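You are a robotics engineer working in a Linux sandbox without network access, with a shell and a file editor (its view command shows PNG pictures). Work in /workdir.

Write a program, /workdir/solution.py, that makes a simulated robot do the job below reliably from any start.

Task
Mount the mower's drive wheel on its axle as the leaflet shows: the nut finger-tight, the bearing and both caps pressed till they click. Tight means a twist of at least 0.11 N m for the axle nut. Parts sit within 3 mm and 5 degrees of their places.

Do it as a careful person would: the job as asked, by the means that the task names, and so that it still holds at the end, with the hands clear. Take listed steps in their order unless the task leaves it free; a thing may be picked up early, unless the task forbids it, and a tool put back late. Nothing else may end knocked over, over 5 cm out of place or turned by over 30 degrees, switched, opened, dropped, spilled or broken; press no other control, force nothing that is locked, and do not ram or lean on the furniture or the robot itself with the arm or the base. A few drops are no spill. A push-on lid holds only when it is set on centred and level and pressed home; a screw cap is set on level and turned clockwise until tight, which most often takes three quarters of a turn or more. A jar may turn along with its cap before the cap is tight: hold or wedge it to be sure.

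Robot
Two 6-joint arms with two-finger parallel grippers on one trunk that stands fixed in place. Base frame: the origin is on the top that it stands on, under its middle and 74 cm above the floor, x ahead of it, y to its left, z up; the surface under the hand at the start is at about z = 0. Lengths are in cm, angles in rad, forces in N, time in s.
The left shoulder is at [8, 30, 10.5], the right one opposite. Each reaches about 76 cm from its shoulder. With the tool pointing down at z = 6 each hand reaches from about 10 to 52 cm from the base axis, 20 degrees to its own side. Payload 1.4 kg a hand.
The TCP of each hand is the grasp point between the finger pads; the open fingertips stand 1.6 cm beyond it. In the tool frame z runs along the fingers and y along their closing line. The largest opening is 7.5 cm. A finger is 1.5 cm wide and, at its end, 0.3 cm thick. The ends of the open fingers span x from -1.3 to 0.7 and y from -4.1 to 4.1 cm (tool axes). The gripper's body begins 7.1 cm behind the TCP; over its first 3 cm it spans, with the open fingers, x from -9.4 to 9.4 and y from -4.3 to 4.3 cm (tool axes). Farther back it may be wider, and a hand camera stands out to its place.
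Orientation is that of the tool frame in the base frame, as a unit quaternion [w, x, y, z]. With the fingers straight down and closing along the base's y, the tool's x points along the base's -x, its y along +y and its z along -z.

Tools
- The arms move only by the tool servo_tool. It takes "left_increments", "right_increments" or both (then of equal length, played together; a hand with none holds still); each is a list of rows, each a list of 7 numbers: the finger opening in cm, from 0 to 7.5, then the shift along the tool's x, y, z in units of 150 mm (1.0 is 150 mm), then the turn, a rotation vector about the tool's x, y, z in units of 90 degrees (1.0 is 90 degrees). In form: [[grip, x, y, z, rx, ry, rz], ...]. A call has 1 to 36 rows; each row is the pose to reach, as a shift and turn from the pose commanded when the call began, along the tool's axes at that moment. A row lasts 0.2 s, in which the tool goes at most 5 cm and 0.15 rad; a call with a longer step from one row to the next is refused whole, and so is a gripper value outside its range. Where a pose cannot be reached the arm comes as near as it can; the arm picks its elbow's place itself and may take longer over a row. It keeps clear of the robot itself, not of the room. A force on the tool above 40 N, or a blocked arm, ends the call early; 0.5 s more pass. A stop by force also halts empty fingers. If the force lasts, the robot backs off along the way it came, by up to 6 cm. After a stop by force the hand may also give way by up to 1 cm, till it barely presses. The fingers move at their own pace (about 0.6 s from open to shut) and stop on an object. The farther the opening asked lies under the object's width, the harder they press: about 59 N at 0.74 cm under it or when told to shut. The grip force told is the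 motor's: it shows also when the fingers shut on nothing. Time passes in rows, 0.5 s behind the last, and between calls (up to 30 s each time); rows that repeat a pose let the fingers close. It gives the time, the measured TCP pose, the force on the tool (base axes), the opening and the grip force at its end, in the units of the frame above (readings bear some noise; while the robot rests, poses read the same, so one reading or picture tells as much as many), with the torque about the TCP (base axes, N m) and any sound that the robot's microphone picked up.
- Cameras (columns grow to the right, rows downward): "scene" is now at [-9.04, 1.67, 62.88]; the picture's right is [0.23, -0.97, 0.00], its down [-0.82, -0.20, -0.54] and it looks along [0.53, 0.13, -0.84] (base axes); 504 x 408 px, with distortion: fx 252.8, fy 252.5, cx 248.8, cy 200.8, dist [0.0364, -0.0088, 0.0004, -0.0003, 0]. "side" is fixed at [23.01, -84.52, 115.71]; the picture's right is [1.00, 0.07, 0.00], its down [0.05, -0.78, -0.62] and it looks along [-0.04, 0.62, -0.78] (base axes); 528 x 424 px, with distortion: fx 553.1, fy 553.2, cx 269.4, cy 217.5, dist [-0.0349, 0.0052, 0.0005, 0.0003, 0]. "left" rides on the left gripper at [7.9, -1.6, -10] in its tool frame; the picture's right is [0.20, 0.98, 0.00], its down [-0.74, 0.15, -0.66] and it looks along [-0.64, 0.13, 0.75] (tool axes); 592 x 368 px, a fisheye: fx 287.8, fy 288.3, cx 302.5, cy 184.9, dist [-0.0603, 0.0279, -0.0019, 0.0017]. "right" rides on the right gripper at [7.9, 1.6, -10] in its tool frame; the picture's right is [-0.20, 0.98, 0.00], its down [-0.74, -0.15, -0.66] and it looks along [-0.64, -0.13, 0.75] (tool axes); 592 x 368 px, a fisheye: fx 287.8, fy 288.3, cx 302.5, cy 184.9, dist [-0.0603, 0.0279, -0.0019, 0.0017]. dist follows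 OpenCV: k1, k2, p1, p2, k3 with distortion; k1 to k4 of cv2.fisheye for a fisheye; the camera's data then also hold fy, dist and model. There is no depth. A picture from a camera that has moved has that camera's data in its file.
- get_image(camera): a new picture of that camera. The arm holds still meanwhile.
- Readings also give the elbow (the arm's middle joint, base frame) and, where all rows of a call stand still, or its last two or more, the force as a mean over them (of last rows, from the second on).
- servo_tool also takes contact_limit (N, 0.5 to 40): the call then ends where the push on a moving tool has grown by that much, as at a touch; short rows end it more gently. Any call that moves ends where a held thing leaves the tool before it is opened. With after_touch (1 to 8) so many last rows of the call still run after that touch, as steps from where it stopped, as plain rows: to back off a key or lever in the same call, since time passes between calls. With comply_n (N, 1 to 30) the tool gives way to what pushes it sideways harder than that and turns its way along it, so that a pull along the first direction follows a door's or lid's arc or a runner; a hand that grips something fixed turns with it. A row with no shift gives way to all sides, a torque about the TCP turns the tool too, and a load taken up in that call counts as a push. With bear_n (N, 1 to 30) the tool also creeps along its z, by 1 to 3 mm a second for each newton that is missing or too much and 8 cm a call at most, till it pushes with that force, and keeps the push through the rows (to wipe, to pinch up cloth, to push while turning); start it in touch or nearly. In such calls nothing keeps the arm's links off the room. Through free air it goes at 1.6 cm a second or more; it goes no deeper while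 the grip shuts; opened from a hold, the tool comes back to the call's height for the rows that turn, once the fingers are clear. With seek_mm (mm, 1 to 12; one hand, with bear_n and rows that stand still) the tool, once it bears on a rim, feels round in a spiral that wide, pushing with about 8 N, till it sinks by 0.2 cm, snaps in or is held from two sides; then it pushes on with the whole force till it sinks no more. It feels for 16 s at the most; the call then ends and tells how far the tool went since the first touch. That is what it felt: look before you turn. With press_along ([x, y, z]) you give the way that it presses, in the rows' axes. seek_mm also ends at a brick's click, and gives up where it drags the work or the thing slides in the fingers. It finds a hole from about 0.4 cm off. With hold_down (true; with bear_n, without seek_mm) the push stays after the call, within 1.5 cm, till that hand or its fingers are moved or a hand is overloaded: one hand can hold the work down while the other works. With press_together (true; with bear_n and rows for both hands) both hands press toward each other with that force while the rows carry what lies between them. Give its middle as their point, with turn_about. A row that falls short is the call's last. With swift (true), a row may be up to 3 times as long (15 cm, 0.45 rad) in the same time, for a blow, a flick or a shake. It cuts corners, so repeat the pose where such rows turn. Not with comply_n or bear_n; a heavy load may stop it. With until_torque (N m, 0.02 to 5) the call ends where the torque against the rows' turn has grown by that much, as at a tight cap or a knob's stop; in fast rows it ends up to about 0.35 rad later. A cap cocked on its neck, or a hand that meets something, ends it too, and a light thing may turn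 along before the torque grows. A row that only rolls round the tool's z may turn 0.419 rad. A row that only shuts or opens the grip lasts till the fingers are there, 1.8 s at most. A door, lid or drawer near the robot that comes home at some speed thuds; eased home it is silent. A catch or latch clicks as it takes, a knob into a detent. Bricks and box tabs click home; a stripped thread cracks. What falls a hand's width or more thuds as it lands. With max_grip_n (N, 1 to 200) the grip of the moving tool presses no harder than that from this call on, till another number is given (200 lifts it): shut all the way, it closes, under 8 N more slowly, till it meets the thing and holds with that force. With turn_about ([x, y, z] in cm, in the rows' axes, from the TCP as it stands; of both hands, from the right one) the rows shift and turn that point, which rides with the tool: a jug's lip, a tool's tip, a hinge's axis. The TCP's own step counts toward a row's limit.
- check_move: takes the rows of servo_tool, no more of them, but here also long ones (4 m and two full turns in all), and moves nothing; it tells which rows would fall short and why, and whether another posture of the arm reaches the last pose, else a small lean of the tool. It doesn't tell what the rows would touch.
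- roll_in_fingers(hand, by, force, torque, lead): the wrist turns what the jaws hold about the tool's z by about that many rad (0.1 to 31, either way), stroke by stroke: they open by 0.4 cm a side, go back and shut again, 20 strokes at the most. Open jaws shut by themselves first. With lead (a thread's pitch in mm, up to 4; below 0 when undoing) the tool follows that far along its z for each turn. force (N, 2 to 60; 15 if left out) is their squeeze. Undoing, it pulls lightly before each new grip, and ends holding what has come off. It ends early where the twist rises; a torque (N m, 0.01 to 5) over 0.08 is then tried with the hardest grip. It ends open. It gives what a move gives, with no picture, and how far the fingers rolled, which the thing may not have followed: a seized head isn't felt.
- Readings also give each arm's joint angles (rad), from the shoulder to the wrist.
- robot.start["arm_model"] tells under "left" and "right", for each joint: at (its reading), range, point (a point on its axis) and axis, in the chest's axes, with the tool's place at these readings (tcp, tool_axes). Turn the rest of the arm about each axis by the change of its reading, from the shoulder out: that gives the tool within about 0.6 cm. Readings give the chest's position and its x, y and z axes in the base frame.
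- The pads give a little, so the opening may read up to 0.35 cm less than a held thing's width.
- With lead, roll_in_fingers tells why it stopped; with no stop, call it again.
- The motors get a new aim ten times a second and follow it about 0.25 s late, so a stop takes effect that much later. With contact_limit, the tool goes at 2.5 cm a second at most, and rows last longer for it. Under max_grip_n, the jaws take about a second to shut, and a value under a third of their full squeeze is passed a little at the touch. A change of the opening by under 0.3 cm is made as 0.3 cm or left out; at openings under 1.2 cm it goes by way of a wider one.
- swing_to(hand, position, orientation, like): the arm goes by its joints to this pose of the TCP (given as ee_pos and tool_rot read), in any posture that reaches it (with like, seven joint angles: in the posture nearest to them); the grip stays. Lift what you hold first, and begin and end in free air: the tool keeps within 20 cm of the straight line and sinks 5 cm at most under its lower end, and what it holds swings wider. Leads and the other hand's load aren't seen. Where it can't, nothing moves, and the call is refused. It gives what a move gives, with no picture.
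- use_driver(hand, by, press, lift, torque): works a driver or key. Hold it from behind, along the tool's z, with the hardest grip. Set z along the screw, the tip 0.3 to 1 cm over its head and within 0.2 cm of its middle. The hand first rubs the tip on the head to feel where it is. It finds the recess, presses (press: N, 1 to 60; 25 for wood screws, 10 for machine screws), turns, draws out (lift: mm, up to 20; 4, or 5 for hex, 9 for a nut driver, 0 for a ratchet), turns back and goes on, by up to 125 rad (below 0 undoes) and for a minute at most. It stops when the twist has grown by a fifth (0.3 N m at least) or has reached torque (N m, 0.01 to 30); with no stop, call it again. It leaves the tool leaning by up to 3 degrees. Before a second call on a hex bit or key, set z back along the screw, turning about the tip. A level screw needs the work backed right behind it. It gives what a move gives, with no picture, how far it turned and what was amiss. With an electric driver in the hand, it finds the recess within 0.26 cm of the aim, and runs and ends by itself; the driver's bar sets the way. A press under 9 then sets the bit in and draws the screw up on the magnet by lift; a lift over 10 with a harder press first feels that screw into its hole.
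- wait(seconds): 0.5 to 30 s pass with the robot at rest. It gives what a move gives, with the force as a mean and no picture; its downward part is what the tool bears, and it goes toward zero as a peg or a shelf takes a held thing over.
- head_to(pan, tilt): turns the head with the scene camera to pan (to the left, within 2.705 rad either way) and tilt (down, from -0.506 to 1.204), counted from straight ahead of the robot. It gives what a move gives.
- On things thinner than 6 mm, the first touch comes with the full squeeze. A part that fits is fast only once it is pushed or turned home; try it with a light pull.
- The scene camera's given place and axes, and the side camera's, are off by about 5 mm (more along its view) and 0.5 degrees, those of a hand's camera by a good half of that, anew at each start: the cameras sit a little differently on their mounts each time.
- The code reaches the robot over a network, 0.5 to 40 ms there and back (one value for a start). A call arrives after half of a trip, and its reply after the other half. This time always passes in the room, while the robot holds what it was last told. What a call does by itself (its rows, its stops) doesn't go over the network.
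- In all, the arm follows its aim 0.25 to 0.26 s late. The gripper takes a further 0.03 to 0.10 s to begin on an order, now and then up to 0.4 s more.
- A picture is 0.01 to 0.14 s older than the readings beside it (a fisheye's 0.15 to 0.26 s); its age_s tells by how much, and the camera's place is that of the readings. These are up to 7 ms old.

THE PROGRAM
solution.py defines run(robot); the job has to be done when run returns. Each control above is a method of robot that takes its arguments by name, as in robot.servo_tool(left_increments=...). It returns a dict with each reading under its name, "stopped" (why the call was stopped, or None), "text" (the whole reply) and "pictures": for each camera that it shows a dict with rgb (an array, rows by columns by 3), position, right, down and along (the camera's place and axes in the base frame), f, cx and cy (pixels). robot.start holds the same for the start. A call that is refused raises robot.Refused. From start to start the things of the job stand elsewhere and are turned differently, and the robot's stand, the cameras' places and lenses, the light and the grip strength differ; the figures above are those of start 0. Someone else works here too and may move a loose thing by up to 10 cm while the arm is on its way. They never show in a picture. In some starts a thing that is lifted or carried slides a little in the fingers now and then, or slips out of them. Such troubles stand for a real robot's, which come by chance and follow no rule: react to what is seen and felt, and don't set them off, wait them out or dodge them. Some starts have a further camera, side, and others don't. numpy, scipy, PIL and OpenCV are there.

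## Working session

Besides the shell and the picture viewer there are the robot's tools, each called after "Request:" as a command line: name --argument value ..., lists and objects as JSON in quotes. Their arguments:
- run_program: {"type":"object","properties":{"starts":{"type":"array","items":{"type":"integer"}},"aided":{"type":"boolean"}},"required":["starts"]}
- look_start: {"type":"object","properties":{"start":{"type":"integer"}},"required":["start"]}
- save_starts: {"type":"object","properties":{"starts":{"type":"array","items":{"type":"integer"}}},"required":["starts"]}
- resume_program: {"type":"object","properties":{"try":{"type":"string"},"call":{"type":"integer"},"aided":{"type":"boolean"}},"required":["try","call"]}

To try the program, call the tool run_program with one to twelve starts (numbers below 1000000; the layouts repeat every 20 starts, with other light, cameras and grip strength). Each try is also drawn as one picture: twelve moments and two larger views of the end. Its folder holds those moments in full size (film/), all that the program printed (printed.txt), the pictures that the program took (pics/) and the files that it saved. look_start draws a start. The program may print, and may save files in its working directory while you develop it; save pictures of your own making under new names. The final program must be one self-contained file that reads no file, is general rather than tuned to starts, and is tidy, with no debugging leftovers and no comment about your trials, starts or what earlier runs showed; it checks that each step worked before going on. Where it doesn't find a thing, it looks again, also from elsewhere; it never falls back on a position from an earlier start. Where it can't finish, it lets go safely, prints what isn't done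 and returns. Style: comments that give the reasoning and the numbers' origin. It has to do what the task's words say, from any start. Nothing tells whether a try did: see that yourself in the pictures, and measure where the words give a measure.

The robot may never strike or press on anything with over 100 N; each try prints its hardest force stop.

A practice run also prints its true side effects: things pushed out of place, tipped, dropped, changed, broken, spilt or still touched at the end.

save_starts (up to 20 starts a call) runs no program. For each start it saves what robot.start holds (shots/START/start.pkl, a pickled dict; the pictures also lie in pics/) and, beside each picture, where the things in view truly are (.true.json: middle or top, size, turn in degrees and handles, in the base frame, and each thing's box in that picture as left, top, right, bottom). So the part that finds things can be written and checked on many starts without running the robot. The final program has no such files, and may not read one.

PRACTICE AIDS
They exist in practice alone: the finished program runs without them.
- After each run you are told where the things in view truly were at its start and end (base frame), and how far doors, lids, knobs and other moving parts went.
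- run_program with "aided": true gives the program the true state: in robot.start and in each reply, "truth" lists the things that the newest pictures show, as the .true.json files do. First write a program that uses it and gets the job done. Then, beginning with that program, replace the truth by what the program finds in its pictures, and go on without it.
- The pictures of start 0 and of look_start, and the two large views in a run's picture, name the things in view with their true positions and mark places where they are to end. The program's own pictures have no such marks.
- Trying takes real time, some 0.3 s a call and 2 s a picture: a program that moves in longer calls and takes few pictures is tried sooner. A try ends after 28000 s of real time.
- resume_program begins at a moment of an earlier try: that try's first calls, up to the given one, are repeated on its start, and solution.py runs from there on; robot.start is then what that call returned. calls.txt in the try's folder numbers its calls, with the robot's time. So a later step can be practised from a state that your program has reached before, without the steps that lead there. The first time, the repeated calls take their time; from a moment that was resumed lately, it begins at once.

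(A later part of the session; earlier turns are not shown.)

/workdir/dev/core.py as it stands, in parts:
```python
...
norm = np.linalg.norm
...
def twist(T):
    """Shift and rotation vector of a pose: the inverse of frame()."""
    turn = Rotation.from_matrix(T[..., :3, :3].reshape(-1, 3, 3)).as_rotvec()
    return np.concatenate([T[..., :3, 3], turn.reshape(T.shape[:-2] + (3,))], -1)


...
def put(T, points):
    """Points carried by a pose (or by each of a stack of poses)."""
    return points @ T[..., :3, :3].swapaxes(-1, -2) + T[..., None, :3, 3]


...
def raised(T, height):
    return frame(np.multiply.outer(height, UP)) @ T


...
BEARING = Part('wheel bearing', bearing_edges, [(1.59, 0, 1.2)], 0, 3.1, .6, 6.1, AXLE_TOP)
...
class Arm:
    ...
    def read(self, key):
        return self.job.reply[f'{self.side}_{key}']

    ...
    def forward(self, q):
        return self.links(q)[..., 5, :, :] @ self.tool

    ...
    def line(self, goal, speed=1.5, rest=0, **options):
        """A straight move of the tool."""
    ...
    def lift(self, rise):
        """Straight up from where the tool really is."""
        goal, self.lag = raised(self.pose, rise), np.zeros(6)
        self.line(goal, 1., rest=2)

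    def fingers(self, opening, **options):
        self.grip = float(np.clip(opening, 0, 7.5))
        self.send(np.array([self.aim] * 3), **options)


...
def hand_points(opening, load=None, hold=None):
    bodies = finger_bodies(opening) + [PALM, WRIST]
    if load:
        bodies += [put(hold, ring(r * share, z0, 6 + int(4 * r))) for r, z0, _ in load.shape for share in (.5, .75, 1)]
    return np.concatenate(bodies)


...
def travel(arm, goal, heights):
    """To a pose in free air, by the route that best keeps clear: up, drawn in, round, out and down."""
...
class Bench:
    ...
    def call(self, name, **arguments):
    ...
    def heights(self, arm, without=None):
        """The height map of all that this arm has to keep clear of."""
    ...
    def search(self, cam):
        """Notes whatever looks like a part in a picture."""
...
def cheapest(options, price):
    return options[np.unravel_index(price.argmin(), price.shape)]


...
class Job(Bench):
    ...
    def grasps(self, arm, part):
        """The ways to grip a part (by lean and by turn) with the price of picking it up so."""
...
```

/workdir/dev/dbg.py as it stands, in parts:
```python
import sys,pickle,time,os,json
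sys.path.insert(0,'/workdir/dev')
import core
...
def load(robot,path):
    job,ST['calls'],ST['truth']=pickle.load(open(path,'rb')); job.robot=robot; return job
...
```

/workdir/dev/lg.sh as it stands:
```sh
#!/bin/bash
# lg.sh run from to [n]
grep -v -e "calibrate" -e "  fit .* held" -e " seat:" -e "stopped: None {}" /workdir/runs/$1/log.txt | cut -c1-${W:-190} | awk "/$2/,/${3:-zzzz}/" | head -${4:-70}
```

View /tmp/a.png

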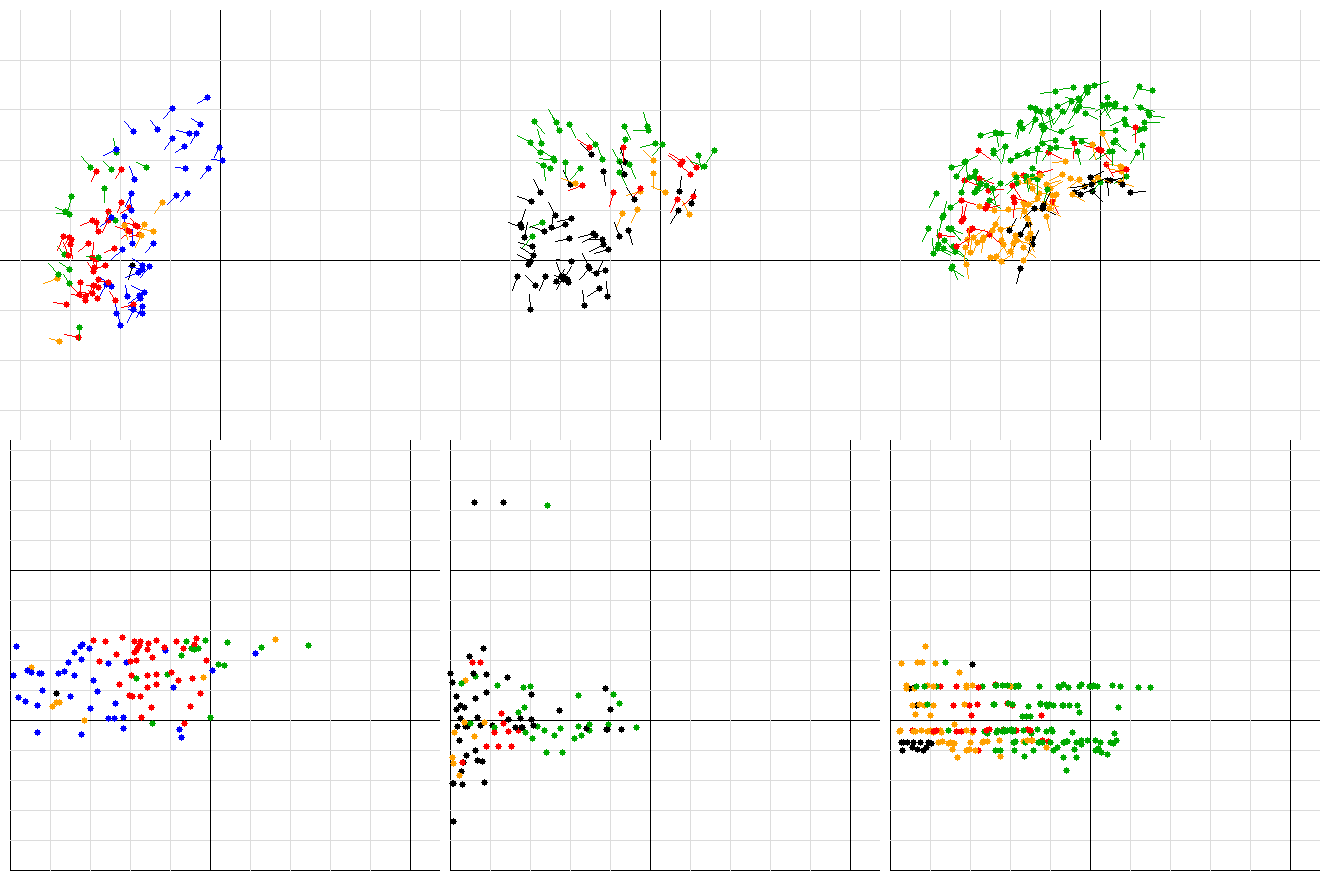

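```bash
cd /workdir; cat > /tmp/pr2.py <<'E'
import sys,re,itertools; sys.path.insert(0,'/workdir/dev')
from dbg import *
job=load(None,'/workdir/runs/028_start9/state_before_wheel_bearing.pkl'); L,R=job.arms
out=pickle.load(open('runs/030_start9/probe.pkl','rb'))
pts=hand_points(5.)
def data(tags):
    D=[]
    for o in out:
        if o[0] not in tags or 'other arm' in o[4]: continue
        arm=L if o[1]=='left' else R; T=arm.forward(o[2]); ok='every row' in o[4]
        rows=[int(x) for x in re.search(r'short: row ([\d, ]+) \(',o[4]).group(1).split(',')] if not ok else []
        if not ok and o[3] not in rows: ok=True
        elif not ok and rows[0]<o[3]-1: continue
        D.append((put(T,pts),ok))
    return np.array([d[0] for d in D]),np.array([d[1] for d in D])
P,ok=data(('foot','own')); P=P-np.r_[R.foot,0]; print(len(ok),ok.sum())
res=[]
for a,b,c,m in itertools.product([3,4,5,6,7],[8,9.5,10.5,12],[0.5,2,4,6,7,8,10],[0]):
    d=norm((np.abs(P)-[a,b,c]).clip(0),axis=-1).min(1)
    t=np.linspace(0,6,61); err=[((d>x)!=ok).sum() for x in t]; k=np.argmin(err)
    res.append((err[k],a,b,c,t[k],round(d[~ok].max(),1),(d[ok]>d[~ok].max()).mean().round(2)))
for r in sorted(res)[:8]: print(r)
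P,ok=data(('pole',)); print(len(ok),ok.sum()); res=[]
for a,c in itertools.product([0,2,4,5,6,8],[0,2,4,6,8,10,14]):
    d=np.hypot((norm(P[...,:2],axis=-1)-a).clip(0),(P[...,2]-c).clip(0)).min(1)
    t=np.linspace(0,12,121); err=[((d>x)!=ok).sum() for x in t]; k=np.argmin(err)
    res.append((err[k],a,c,t[k],round(d[~ok].max(),1),(d[ok]>d[~ok].max()).mean().round(2)))
for r in sorted(res)[:6]: print(r)
E
python3 /tmp/pr2.py | sed 's/np.[a-z]*64//g'; cat > solution.py <<'E'
import sys
sys.path.insert(0,'/workdir/dev')
from dbg import *
def run(robot):
    job=load(robot,'/workdir/runs/028_start9/state_before_wheel_bearing.pkl'); L,R=job.arms
    P=job.places[BEARING].pose
    g,p=job.grasps(L,BEARING); G=cheapest(g,p)
    travel(L,raised(P@G,6),job.heights(L))
    r=robot.check_move(left_increments=[[5,0,0,.5,0,0,0]]); print({k:v for k,v in r.items() if k!='truth'})
    L.line(P@G,rest=1); print(job.reply['text'][:700]); print([k for k in job.reply]); print(twist(L.reading),twist(L.forward(L.aim)))
    L.aim=L.angles; L.fingers(5); print(job.reply['text'][:200]); print(twist(L.reading))
    L.lift(4); print(twist(L.reading),twist(L.forward(L.aim)))
    r=job.call('swing_to',hand='left',position=L.read('ee_pos'),orientation=L.read('tool_rot'),like=L.read('joint angles')); print(r['text'][:300]); print(twist(L.reading))
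E
```

```text
262 129
((41), 3, 9.5, 6, (1.5), (5.8), (0.22))
((42), 3, 9.5, 4, (2.2), (5.9), (0.31))
((42), 3, 9.5, 7, (1.3), (5.6), (0.21))
((42), 4, 10.5, 7, (0.30000000000000004), (4.4), (0.25))
((43), 3, 8, 4, (2.4000000000000004), (7.2), (0.18))
((43), 3, 9.5, 2, (2.6), (7.3), (0.3))
((43), 3, 9.5, 10, (0.4), (5.0), (0.16))
((43), 4, 9.5, 4, (1.6), (5.5), (0.27))
48 29
((3), 0, 0, (7.2), (9.0), (0.83))
((3), 0, 2, (6.800000000000001), (7.8), (0.79))
((3), 2, 0, (6.4), (7.7), (0.66))
((3), 2, 2, (5.0), (6.2), (0.86))
((3), 2, 4, (4.1000000000000005), (5.6), (0.62))
((3), 4, 0, (4.5), (6.6), (0.59))
```

Request:
resume_program --try "028_start9" --call 213

```text
start 9: the program ran to its end; ended at 337 s after 6 calls; force stops 0; side effects: none; picture: runs/031_start9/film.png
truly, at the start (base frame, cm): dust shield middle [26.6, -16.3, 0.8], turned -78.0 degrees; pinion gear middle [40.4, 19.8, 0.7], turned 141.0 degrees; drive wheel middle [60.5, 22.1, 2.2], turned 26.0 degrees; pinion cap middle [23.4, 14.4, 0.5], turned -80.0 degrees; wheel bearing middle [11.0, -19.6, 0.6], turned 51.0 degrees; axle nut middle [17.5, -35.0, 0.6], turned -149.0 degrees; hub cap middle [12.3, 16.8, 1.5], turned -40.0 degrees; hank of rope middle [25.5, -50.9, 4.4], turned -129.0 degrees; wheel leaflet middle [62.5, -10.5, 13.3], turned -136.0 degrees; carburetor middle [-6.2, -42.6, 2.6], turned -147.0 degrees
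truly, at the end (base frame, cm): drive wheel middle [33.6, 10.2, 4.9], turned -7.0 degrees; wheel bearing middle [11.0, -19.6, 0.6], turned 51.0 degrees; axle nut middle [17.5, -35.0, 0.6], turned -149.0 degrees; hub cap middle [12.3, 16.8, 1.5], turned -40.0 degrees; hank of rope middle [25.5, -50.9, 4.4], turned -129.0 degrees; carburetor middle [-6.2, -42.6, 2.6], turned -147.0 degrees; insulator block middle [-13.2, -35.4, 0.7], turned -127.0 degrees; carburetor gasket middle [-16.2, -47.4, 1.5], turned -135.0 degrees; gasket stand middle [-16.3, -47.4, 0.7], turned -135.0 degrees; port gasket middle [-20.8, -42.8, 1.5], turned -135.0 degrees; spacer plate middle [-11.6, -52.0, 1.6], turned -135.0 degrees; wheel leaflet middle [62.5, -10.5, 13.3], turned -136.0 degrees
{'stopped': None, 'text': "left hand would fall short: row 1 (row 1: the arm would meet the robot's body; short by 4.2 cm and 0.0 rad; no clear posture reaches the last pose from here)", 'left hand would fall short': "row 1 (row 1: the arm would meet the robot's body; short by 4.2 cm and 0.0 rad; no clear posture reaches the last pose from here)", 'pictures': {}}
time_s: 332.7
left_ee_pos: [9.96, -20.0, 8.39]
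left_tool_rot: [0.241, 0.747, 0.547, -0.292]
left_force: [0.3, -1.1, 2.8]
left_torque: [0.07, 0.01, -0.01]
left_opening: 7.5
left_gripper_force: 0.1
left_joint angles: [1.433, 0.412, 0.0, 1.634, 0.356, 1.304, -0.342]
left_elbow: [7.7, 17.51, 34.71]
left hand out of reach, approached as far as the arm can: row 3 (row 3: the arm would meet the robot's body; short by 0.7 cm and 0.0 rad)
right_ee_pos: [24.92, -30.43, 14.86]
right_tool_rot: [-0.013, -0.004, 1.0, 0.003]
right_force: [-0.5, -0.6, -0.5]
right_torque: [-0.05, -0.02, -0.02]
right_opening: 3.76
right_gripper_force: 0.1
right_joint angles: [-0.023, -0.122, 0.0, 1.852, 1.438, 1.564, -0.031]

['stopped', 'text', 'time_s', 'left_ee_pos', 'left_tool_rot', 'left_force', 'left_torque', 'left_opening', 'left_gripper_force', 'left_joint angles', 'left_elbow', 'left hand out of reach, approached as far as the arm can', 'right_ee_pos', 'right_tool_rot', 'right_force', 'right_torque', 'right_opening', 'right_gripper_force', 'right_joint angles', 'right_elbow', "left joints allow a turn about the tool's z of", 'chest position', 'chest axes', 'head pan, tilt', 'pictures']
[  9.96  -20.      8.39    2.043   1.496  -0.799] [  9.665 -19.99    4.005   2.053   1.496  -0.795]
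time_s: 334.0
left_ee_pos: [9.87, -19.94, 8.12]
left_tool_rot: [0.241, 0.748, 0.546, -0.291]
left_force: [0.4, 1.7, 1.0]
left_mean force: [0.06, 0.83, 0.62]
left_torque: [0.01, 0.0, 0.02]
left_opening
[  9.87  -19.94    8.12    2.046   1.493  -0.796]
[  9.94  -19.78   10.51    2.061   1.509  -0.789] [  9.948 -19.863  12.107   2.046   1.493  -0.796]
time_s: 336.9
left_ee_pos: [9.98, -19.77, 10.46]
left_tool_rot: [0.232, 0.75, 0.55, -0.285]
left_force: [0.0, 0.6, -0.9]
left_torque: [0.01, 0.0, -0.04]
left_opening: 5.0
left_gripper_force: 0.1
left_joint angles: [1.433, 0.405, 0.0, 1.548, 0.475, 1.306, -0.344]
left_elbow: [7.7, 17.71, 34.8]
right_
[  9.98  -19.77   10.46    2.061   1.512  -0.783]
```

```bash
cd /workdir/runs; ../dev/lg.sh 028_start0 before_dust_shield before_pinion_gear 130 | grep -v -e travel -e settled | cut -c1-130; grep -h -B2 -A4 "not where" 028_start1/log.txt 028_start12/log.txt 028_start0/log.txt | grep -v -e calibrate -e travel | cut -c1-150
```

```text
[74 141s] == saved before_dust_shield at call 74 real 153
[74 141s] choose dust shield [None, (37, 'left', False), (17, 'right', False)]
[77 149s]   fit 31 pic 31 dust shield: share 0.88 seen 0.90 [ 44.56 -21.61  -0.16  -0.38  -0.9    4.75]
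[77 149s] choose dust shield [(17, 'right', False)]
[81 154s]   fit 32 pic 32 dust shield: share 0.83 seen 0.91 [ 44.68 -21.71  -0.13  -0.4   -0.46   5.13]
[85 158s]   load moved [ 0.04  0.   -0.12 -0.08 -0.2   0.23] opening 2.32
[87 161s]   load moved [ 0.01 -0.   -0.   -0.07 -0.    0.6 ] opening 2.32
[90 168s]   load moved [-0.01  0.01  0.    0.01 -0.05 -1.01] opening 2.32
[91 169s]   lower 1.30 at [ 0.1  -0.    1.63  0.17 -0.21 -0.58] F [-0.6, 0.9, 0.7]
[92 171s]   lower 0.60 at [ 0.1   0.04  0.83  0.28 -0.32 -0.12] F [1.3, -1.0, 1.6]
[93 173s]   lower -0.30 at [ 0.13  0.12 -0.08  0.4  -0.2  -0.12] F [0.4, -0.5, 3.2]
[97 184s] choose dust shield [(3, 'left', True)]
[100 190s]   fit 36 pic 36 dust shield: share 0.73 seen 0.93 [ 15.32   8.47   0.05  -0.46   0.44 140.86]
[100 190s] choose dust shield [(7, 'left', True)]
[103 197s]   fit 37 pic 37 dust shield: share 0.82 seen 0.88 [ 15.41   8.53  -0.03  -0.15  -0.42 139.35]
[107 201s]   load moved [ 0.02 -0.01 -0.07  0.07  0.14 -0.78] opening 2.47
[109 203s]   load moved [-0.01  0.   -0.01 -0.14 -0.32  0.69] opening 2.47
[112 210s]   load moved [-0.01  0.    0.01  0.06  0.07  0.39] opening 2.47
[112 210s]   seat moved [ 0.09  0.    0.01 -0.01  0.   -0.03] 8
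[113 212s]   lower 7.94 at [-0.06 -0.05  7.99  0.08  0.09  0.16] F [1.2, -1.1, 0.5]
[114 213s]   lower 7.49 at [-0.06 -0.    7.51  0.12  0.24 -0.16] F [0.3, -1.8, -0.4]
[115 214s]   lower 7.14 at [ 0.07  0.    7.16 -0.02  0.02 -0.16] F [0.0, -1.4, 0.7]
[116 214s]   load moved [ 0.   -0.01  0.01  0.31 -0.01  0.27] opening 2.47
[116 214s]   seat moved [ 0.13 -0.02 -0.03  0.06  0.03  0.01] 14
[117 215s]   lower 6.84 at [ 0.06  0.    6.65  0.19 -0.05  0.11] F [0.8, -1.9, 0.1]
[118 216s]   lower 6.59 at [ 0.02 -0.    6.53  0.29  0.01  0.11] F [1.8, -2.1, 1.4]
[119 217s]   lower 6.14 at [-0.1   0.03  6.12  0.05  0.4   0.1 ] F [2.0, -2.4, 0.4]
[120 218s]   lower 5.14 at [-0.04 -0.02  5.25 -0.18  0.12  0.1 ] F [1.4, -1.0, 1.4]
[121 220s]   lower 3.61 at [ 0.03 -0.09  3.96 -0.55 -0.37  0.09] F [0.2, -0.2, 1.6]
[122 222s]   lower 2.61 at [ 0.04 -0.08  2.7  -0.55 -0.37 -0.  ] F [-0.2, -0.8, 1.5]
[123 224s]   lower 2.01 at [ 0.04 -0.08  2.22 -0.42 -0.15 -0.  ] F [0.2, -0.1, 3.1]
[124 225s]   lower 1.01 at [ 0.11 -0.08  2.11 -0.32 -0.75  0.1 ] F [-1.4, -2.1, 9.4]
[125 228s]   rub 0 0.04 at [ 0.15 -0.07  2.07 -0.14 -1.05 -0.57] F [-1.3, -2.1, 9.0]
[127 234s]   rub 0 0.10 at [ 0.13 -0.13  2.03 -0.49 -1.14 -1.34] F [-3.3, 0.8, 8.4]
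[127 234s] TROUBLE dust shield the dust shield does not slide on
[131 239s]   load moved [ 0.    0.02  0.    0.61 -0.76  0.48] opening 2.47
[131 239s]   seat moved [ 0.08  0.    0.04  0.03 -0.02 -0.02] 10
[132 241s]   lower 7.94 at [ 0.05 -0.05  8.19 -0.16 -0.35 -0.03] F [0.0, -1.1, 1.1]
[133 243s]   lower 7.49 at [-0.   -0.03  7.56 -0.06 -0.29 -0.03] F [-0.2, -0.5, 1.4]
[134 244s]   lower 7.14 at [ 0.    0.04  7.21 -0.04  0.11  0.06] F [-0.3, 0.1, 1.8]
[135 244s]   load moved [-0.   -0.01  0.    0.09 -0.03  0.5 ] opening 2.47
[135 244s]   seat moved [ 0.1  -0.02 -0.01  0.15  0.07  0.15] 13
[136 244s]   lower 6.84 at [ 0.01 -0.02  6.82  0.25  0.21  0.31] F [-0.6, -0.5, 1.1]
[137 246s]   lower 6.59 at [ 0.01 -0.06  6.45  0.15  0.14  0.05] F [0.3, -0.7, 1.0]
[138 246s]   lower 6.14 at [-0.    0.03  6.05  0.25  0.2   0.05] F [0.8, -0.4, 0.5]
[139 248s]   lower 5.14 at [-0.07  0.07  5.12  0.24  0.2  -0.  ] F [0.5, -1.0, 0.4]
[140 250s]   lower 3.61 at [ 0.   -0.11  3.62 -0.29 -0.25 -0.2 ] F [-0.1, 1.2, 0.5]
[141 252s]   lower 2.61 at [ 0.06 -0.03  2.76 -0.29 -0.25 -0.1 ] F [-0.4, -0.8, 1.1]
[142 253s]   lower 2.01 at [ 0.06 -0.04  2.21 -0.23 -0.35 -0.1 ] F [-2.1, 0.9, 2.3]
[143 255s]   lower 1.01 at [ 0.11 -0.05  2.16 -0.37 -0.57 -0.1 ] F [-0.7, -1.4, 9.5]
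[144 258s]   rub 0 0.04 at [ 0.13 -0.08  2.09 -0.45 -0.89 -0.61] F [-2.5, 0.1, 8.0]
[146 264s]   rub 0 0.10 at [ 0.12 -0.14  2.   -0.65 -1.02 -1.54] F [-3.5, -1.3, 8.7]
[146 264s] TROUBLE dust shield the dust shield does not slide on
[150 271s]   load moved [ 0.02  0.04  0.01  1.5  -1.23 -0.84] opening 2.47
[151 273s]   lower 1.30 at [ 0.02 -0.03  1.31  0.22 -0.28 -0.15] F [-0.9, -1.8, 0.4]
[152 275s]   lower 0.60 at [-0.01 -0.03  0.77 -0.27  0.08 -0.16] F [-1.0, -1.1, 0.6]
[153 276s]   lower -0.30 at [-0.04 -0.04 -0.01 -0.37  0.02 -0.16] F [-1.7, -0.9, 2.5]
[157 284s]   seat moved [0.04 0.06 0.01 0.07 0.06 0.16] 136
[157 284s]   fit 50 pic 45 seated dust shield: share 0.34 seen 0.98 [28.48 15.76  2.26  0.41  0.6   0.08]
[157 284s]   seated [ 0.33 -0.46 -0.03  0.35  0.54 -0.33]
[157 284s] choose dust shield [(3, 'left', True)]
[159 287s]   fit 51 pic 46 dust shield: share 0.91 seen 0.89 [  14.92    9.05    0.03   -0.03   -0.64 -140.55]
[159 287s] choose dust shield [(5, 'left', True)]
[163 292s]   fit 52 pic 47 dust shield: share 0.75 seen 0.89 [  14.97    9.04   -0.01   -0.15   -0.35 -140.85]
[166 295s]   load moved [ 0.02  0.05 -0.07  0.36 -0.24 -0.32] opening 2.47
[168 297s]   load moved [-0.01 -0.    0.01 -0.06 -0.11 -0.39] opening 2.47
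[171 305s]   load moved [-0.    0.01 -0.02  0.08 -0.03 -0.08] opening 2.47
[171 305s]   seat moved [ 0.06 -0.   -0.02  0.01  0.02  0.06] 6
[172 306s]   lower 7.94 at [ 0.01  0.05  7.96  0.5   0.28 -0.52] F [3.8, -2.4, 0.9]
[173 307s]   lower 7.49 at [-0.02  0.08  7.45  0.39  0.05 -0.11] F [2.5, -2.2, -0.2]
[174 308s]   lower 7.14 at [ 0.06  0.01  7.2   0.14 -0.01 -0.12] F [1.2, -1.9, 1.1]
[175 308s]   load moved [ 0.   -0.01  0.    0.39  0.08  0.23] opening 2.47
[175 308s]   seat moved [ 0.06  0.    0.03 -0.02 -0.01  0.05] 5
[176 309s]   lower 6.84 at [-0.01  0.03  6.78  0.05  0.12  0.43] F [2.9, -2.4, 2.2]
[177 310s]   lower 6.59 at [ 0.01 -0.02  6.65  0.04 -0.05 -0.06] F [1.2, -1.5, 1.0]
[178 311s]   lower 6.14 at [-0.02  0.05  6.14 -0.26  0.14 -0.06] F [1.1, -2.4, 0.6]
[179 312s]   lower 5.14 at [-0.03 -0.03  5.17 -0.3  -0.18 -0.06] F [1.1, -0.4, 0.9]
[180 314s]   lower 3.61 at [-0.01 -0.12  3.81 -0.73 -0.38 -0.07] F [0.0, -0.5, 1.3]
[181 316s]   lower 2.61 at [-0.02 -0.15  2.72 -0.64 -0.3  -0.23] F [0.6, 0.1, 1.1]
[182 318s]   lower 2.01 at [-0.02 -0.07  1.99 -0.41  0.33  0.42] F [-0.8, -0.1, 0.0]
[183 319s]   lower 1.01 at [ 0.02 -0.11  1.08 -0.36  0.09  0.35] F [-0.2, 0.9, 0.1]
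[184 321s]   lower -0.60 at [ 0.07 -0.07 -0.05 -0.38 -0.07  0.42] F [0.0, 0.0, 5.3]
[188 330s]   seat moved [-0.06 -0.03  0.03  0.13  0.11 -0.23] 124
[188 330s]   fit 60 pic 52 seated dust shield: share 0.83 seen 0.93 [28.05 16.18  2.29 -0.12 -0.5   2.55]
[188 330s]   seated [-0.    0.05 -0.02 -0.25 -0.61  2.52]
[188 330s] == saved before_pinion_gear at call 188 real 329
[122 207s]   fit 46 pic 43 pinion gear: share 0.39 seen 0.70 [43.59 22.19  0.01 -0.01  0.03  2.06]
[122 207s] TROUBLE pinion gear the pinion gear is not where it was seen
[127 212s]    call head_to {'pan': 0, 'tilt': 0.95} stopped: None {}
[128 212s] believe pinion gear [43.3 19.7] 0.8
[128 212s] choose pinion gear [(10, 'left', True)]
--
[106 181s]   fit 41 pic 36 pinion gear: share 0.27 seen 1.00 [ 27.77 -26.    -0.13  -0.02  -0.05  20.76]
[106 181s] TROUBLE pinion gear the pinion gear is not where it was seen
[111 186s]    call head_to {'pan': 0, 'tilt': 0.95} stopped: None {}
[113 188s]    call head_to {'pan': 0.8, 'tilt': 0.95} stopped: None {}
[115 191s]    call head_to {'pan': -0.8, 'tilt': 0.95} stopped: None {}
--
[217 372s]   fit 71 pic 60 pinion cap: share 0.29 seen 1.00 [ 28.5  -16.85  -0.29  -0.01   0.01  -0.  ]
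[217 372s] TROUBLE pinion cap the pinion cap is not where it was seen
[222 378s]    call head_to {'pan': 0, 'tilt': 0.95} stopped: None {}
[223 378s] believe pinion cap [ 30.6 -23.8] 0.82
[223 378s] choose pinion cap [None, (23, 'left', False), (938, 'right', False)]
```

```bash
cd /workdir/runs/028_start0/fits; ls | grep png | sed -n 36,62p | tr '\n' ' '; python3 ../../../dev/mont.py 036*.png 037*.png 038*.png 040*.png 042*.png 051*.png 052*.png 055*.png 060*.png -o /tmp/a.png -c 3 -s .9
```

```text
036_dust_shield.png 037_dust_shield.png 038_held_dust_shield.png 039_held_dust_shield.png 040_held_dust_shield.png 041_seat.png 042_held_dust_shield.png 043_seat.png 044_held_dust_shield.png 045_seat.png 046_held_dust_shield.png 047_seat.png 048_held_dust_shield.png 049_seat.png 050_seated_dust_shield.png 051_dust_shield.png 052_dust_shield.png 053_held_dust_shield.png 054_held_dust_shield.png 055_held_dust_shield.png 056_seat.png 057_held_dust_shield.png 058_seat.png 059_seat.png 060_seated_dust_shield.png 061_pinion_gear.png 062_pinion_gear.png 
```

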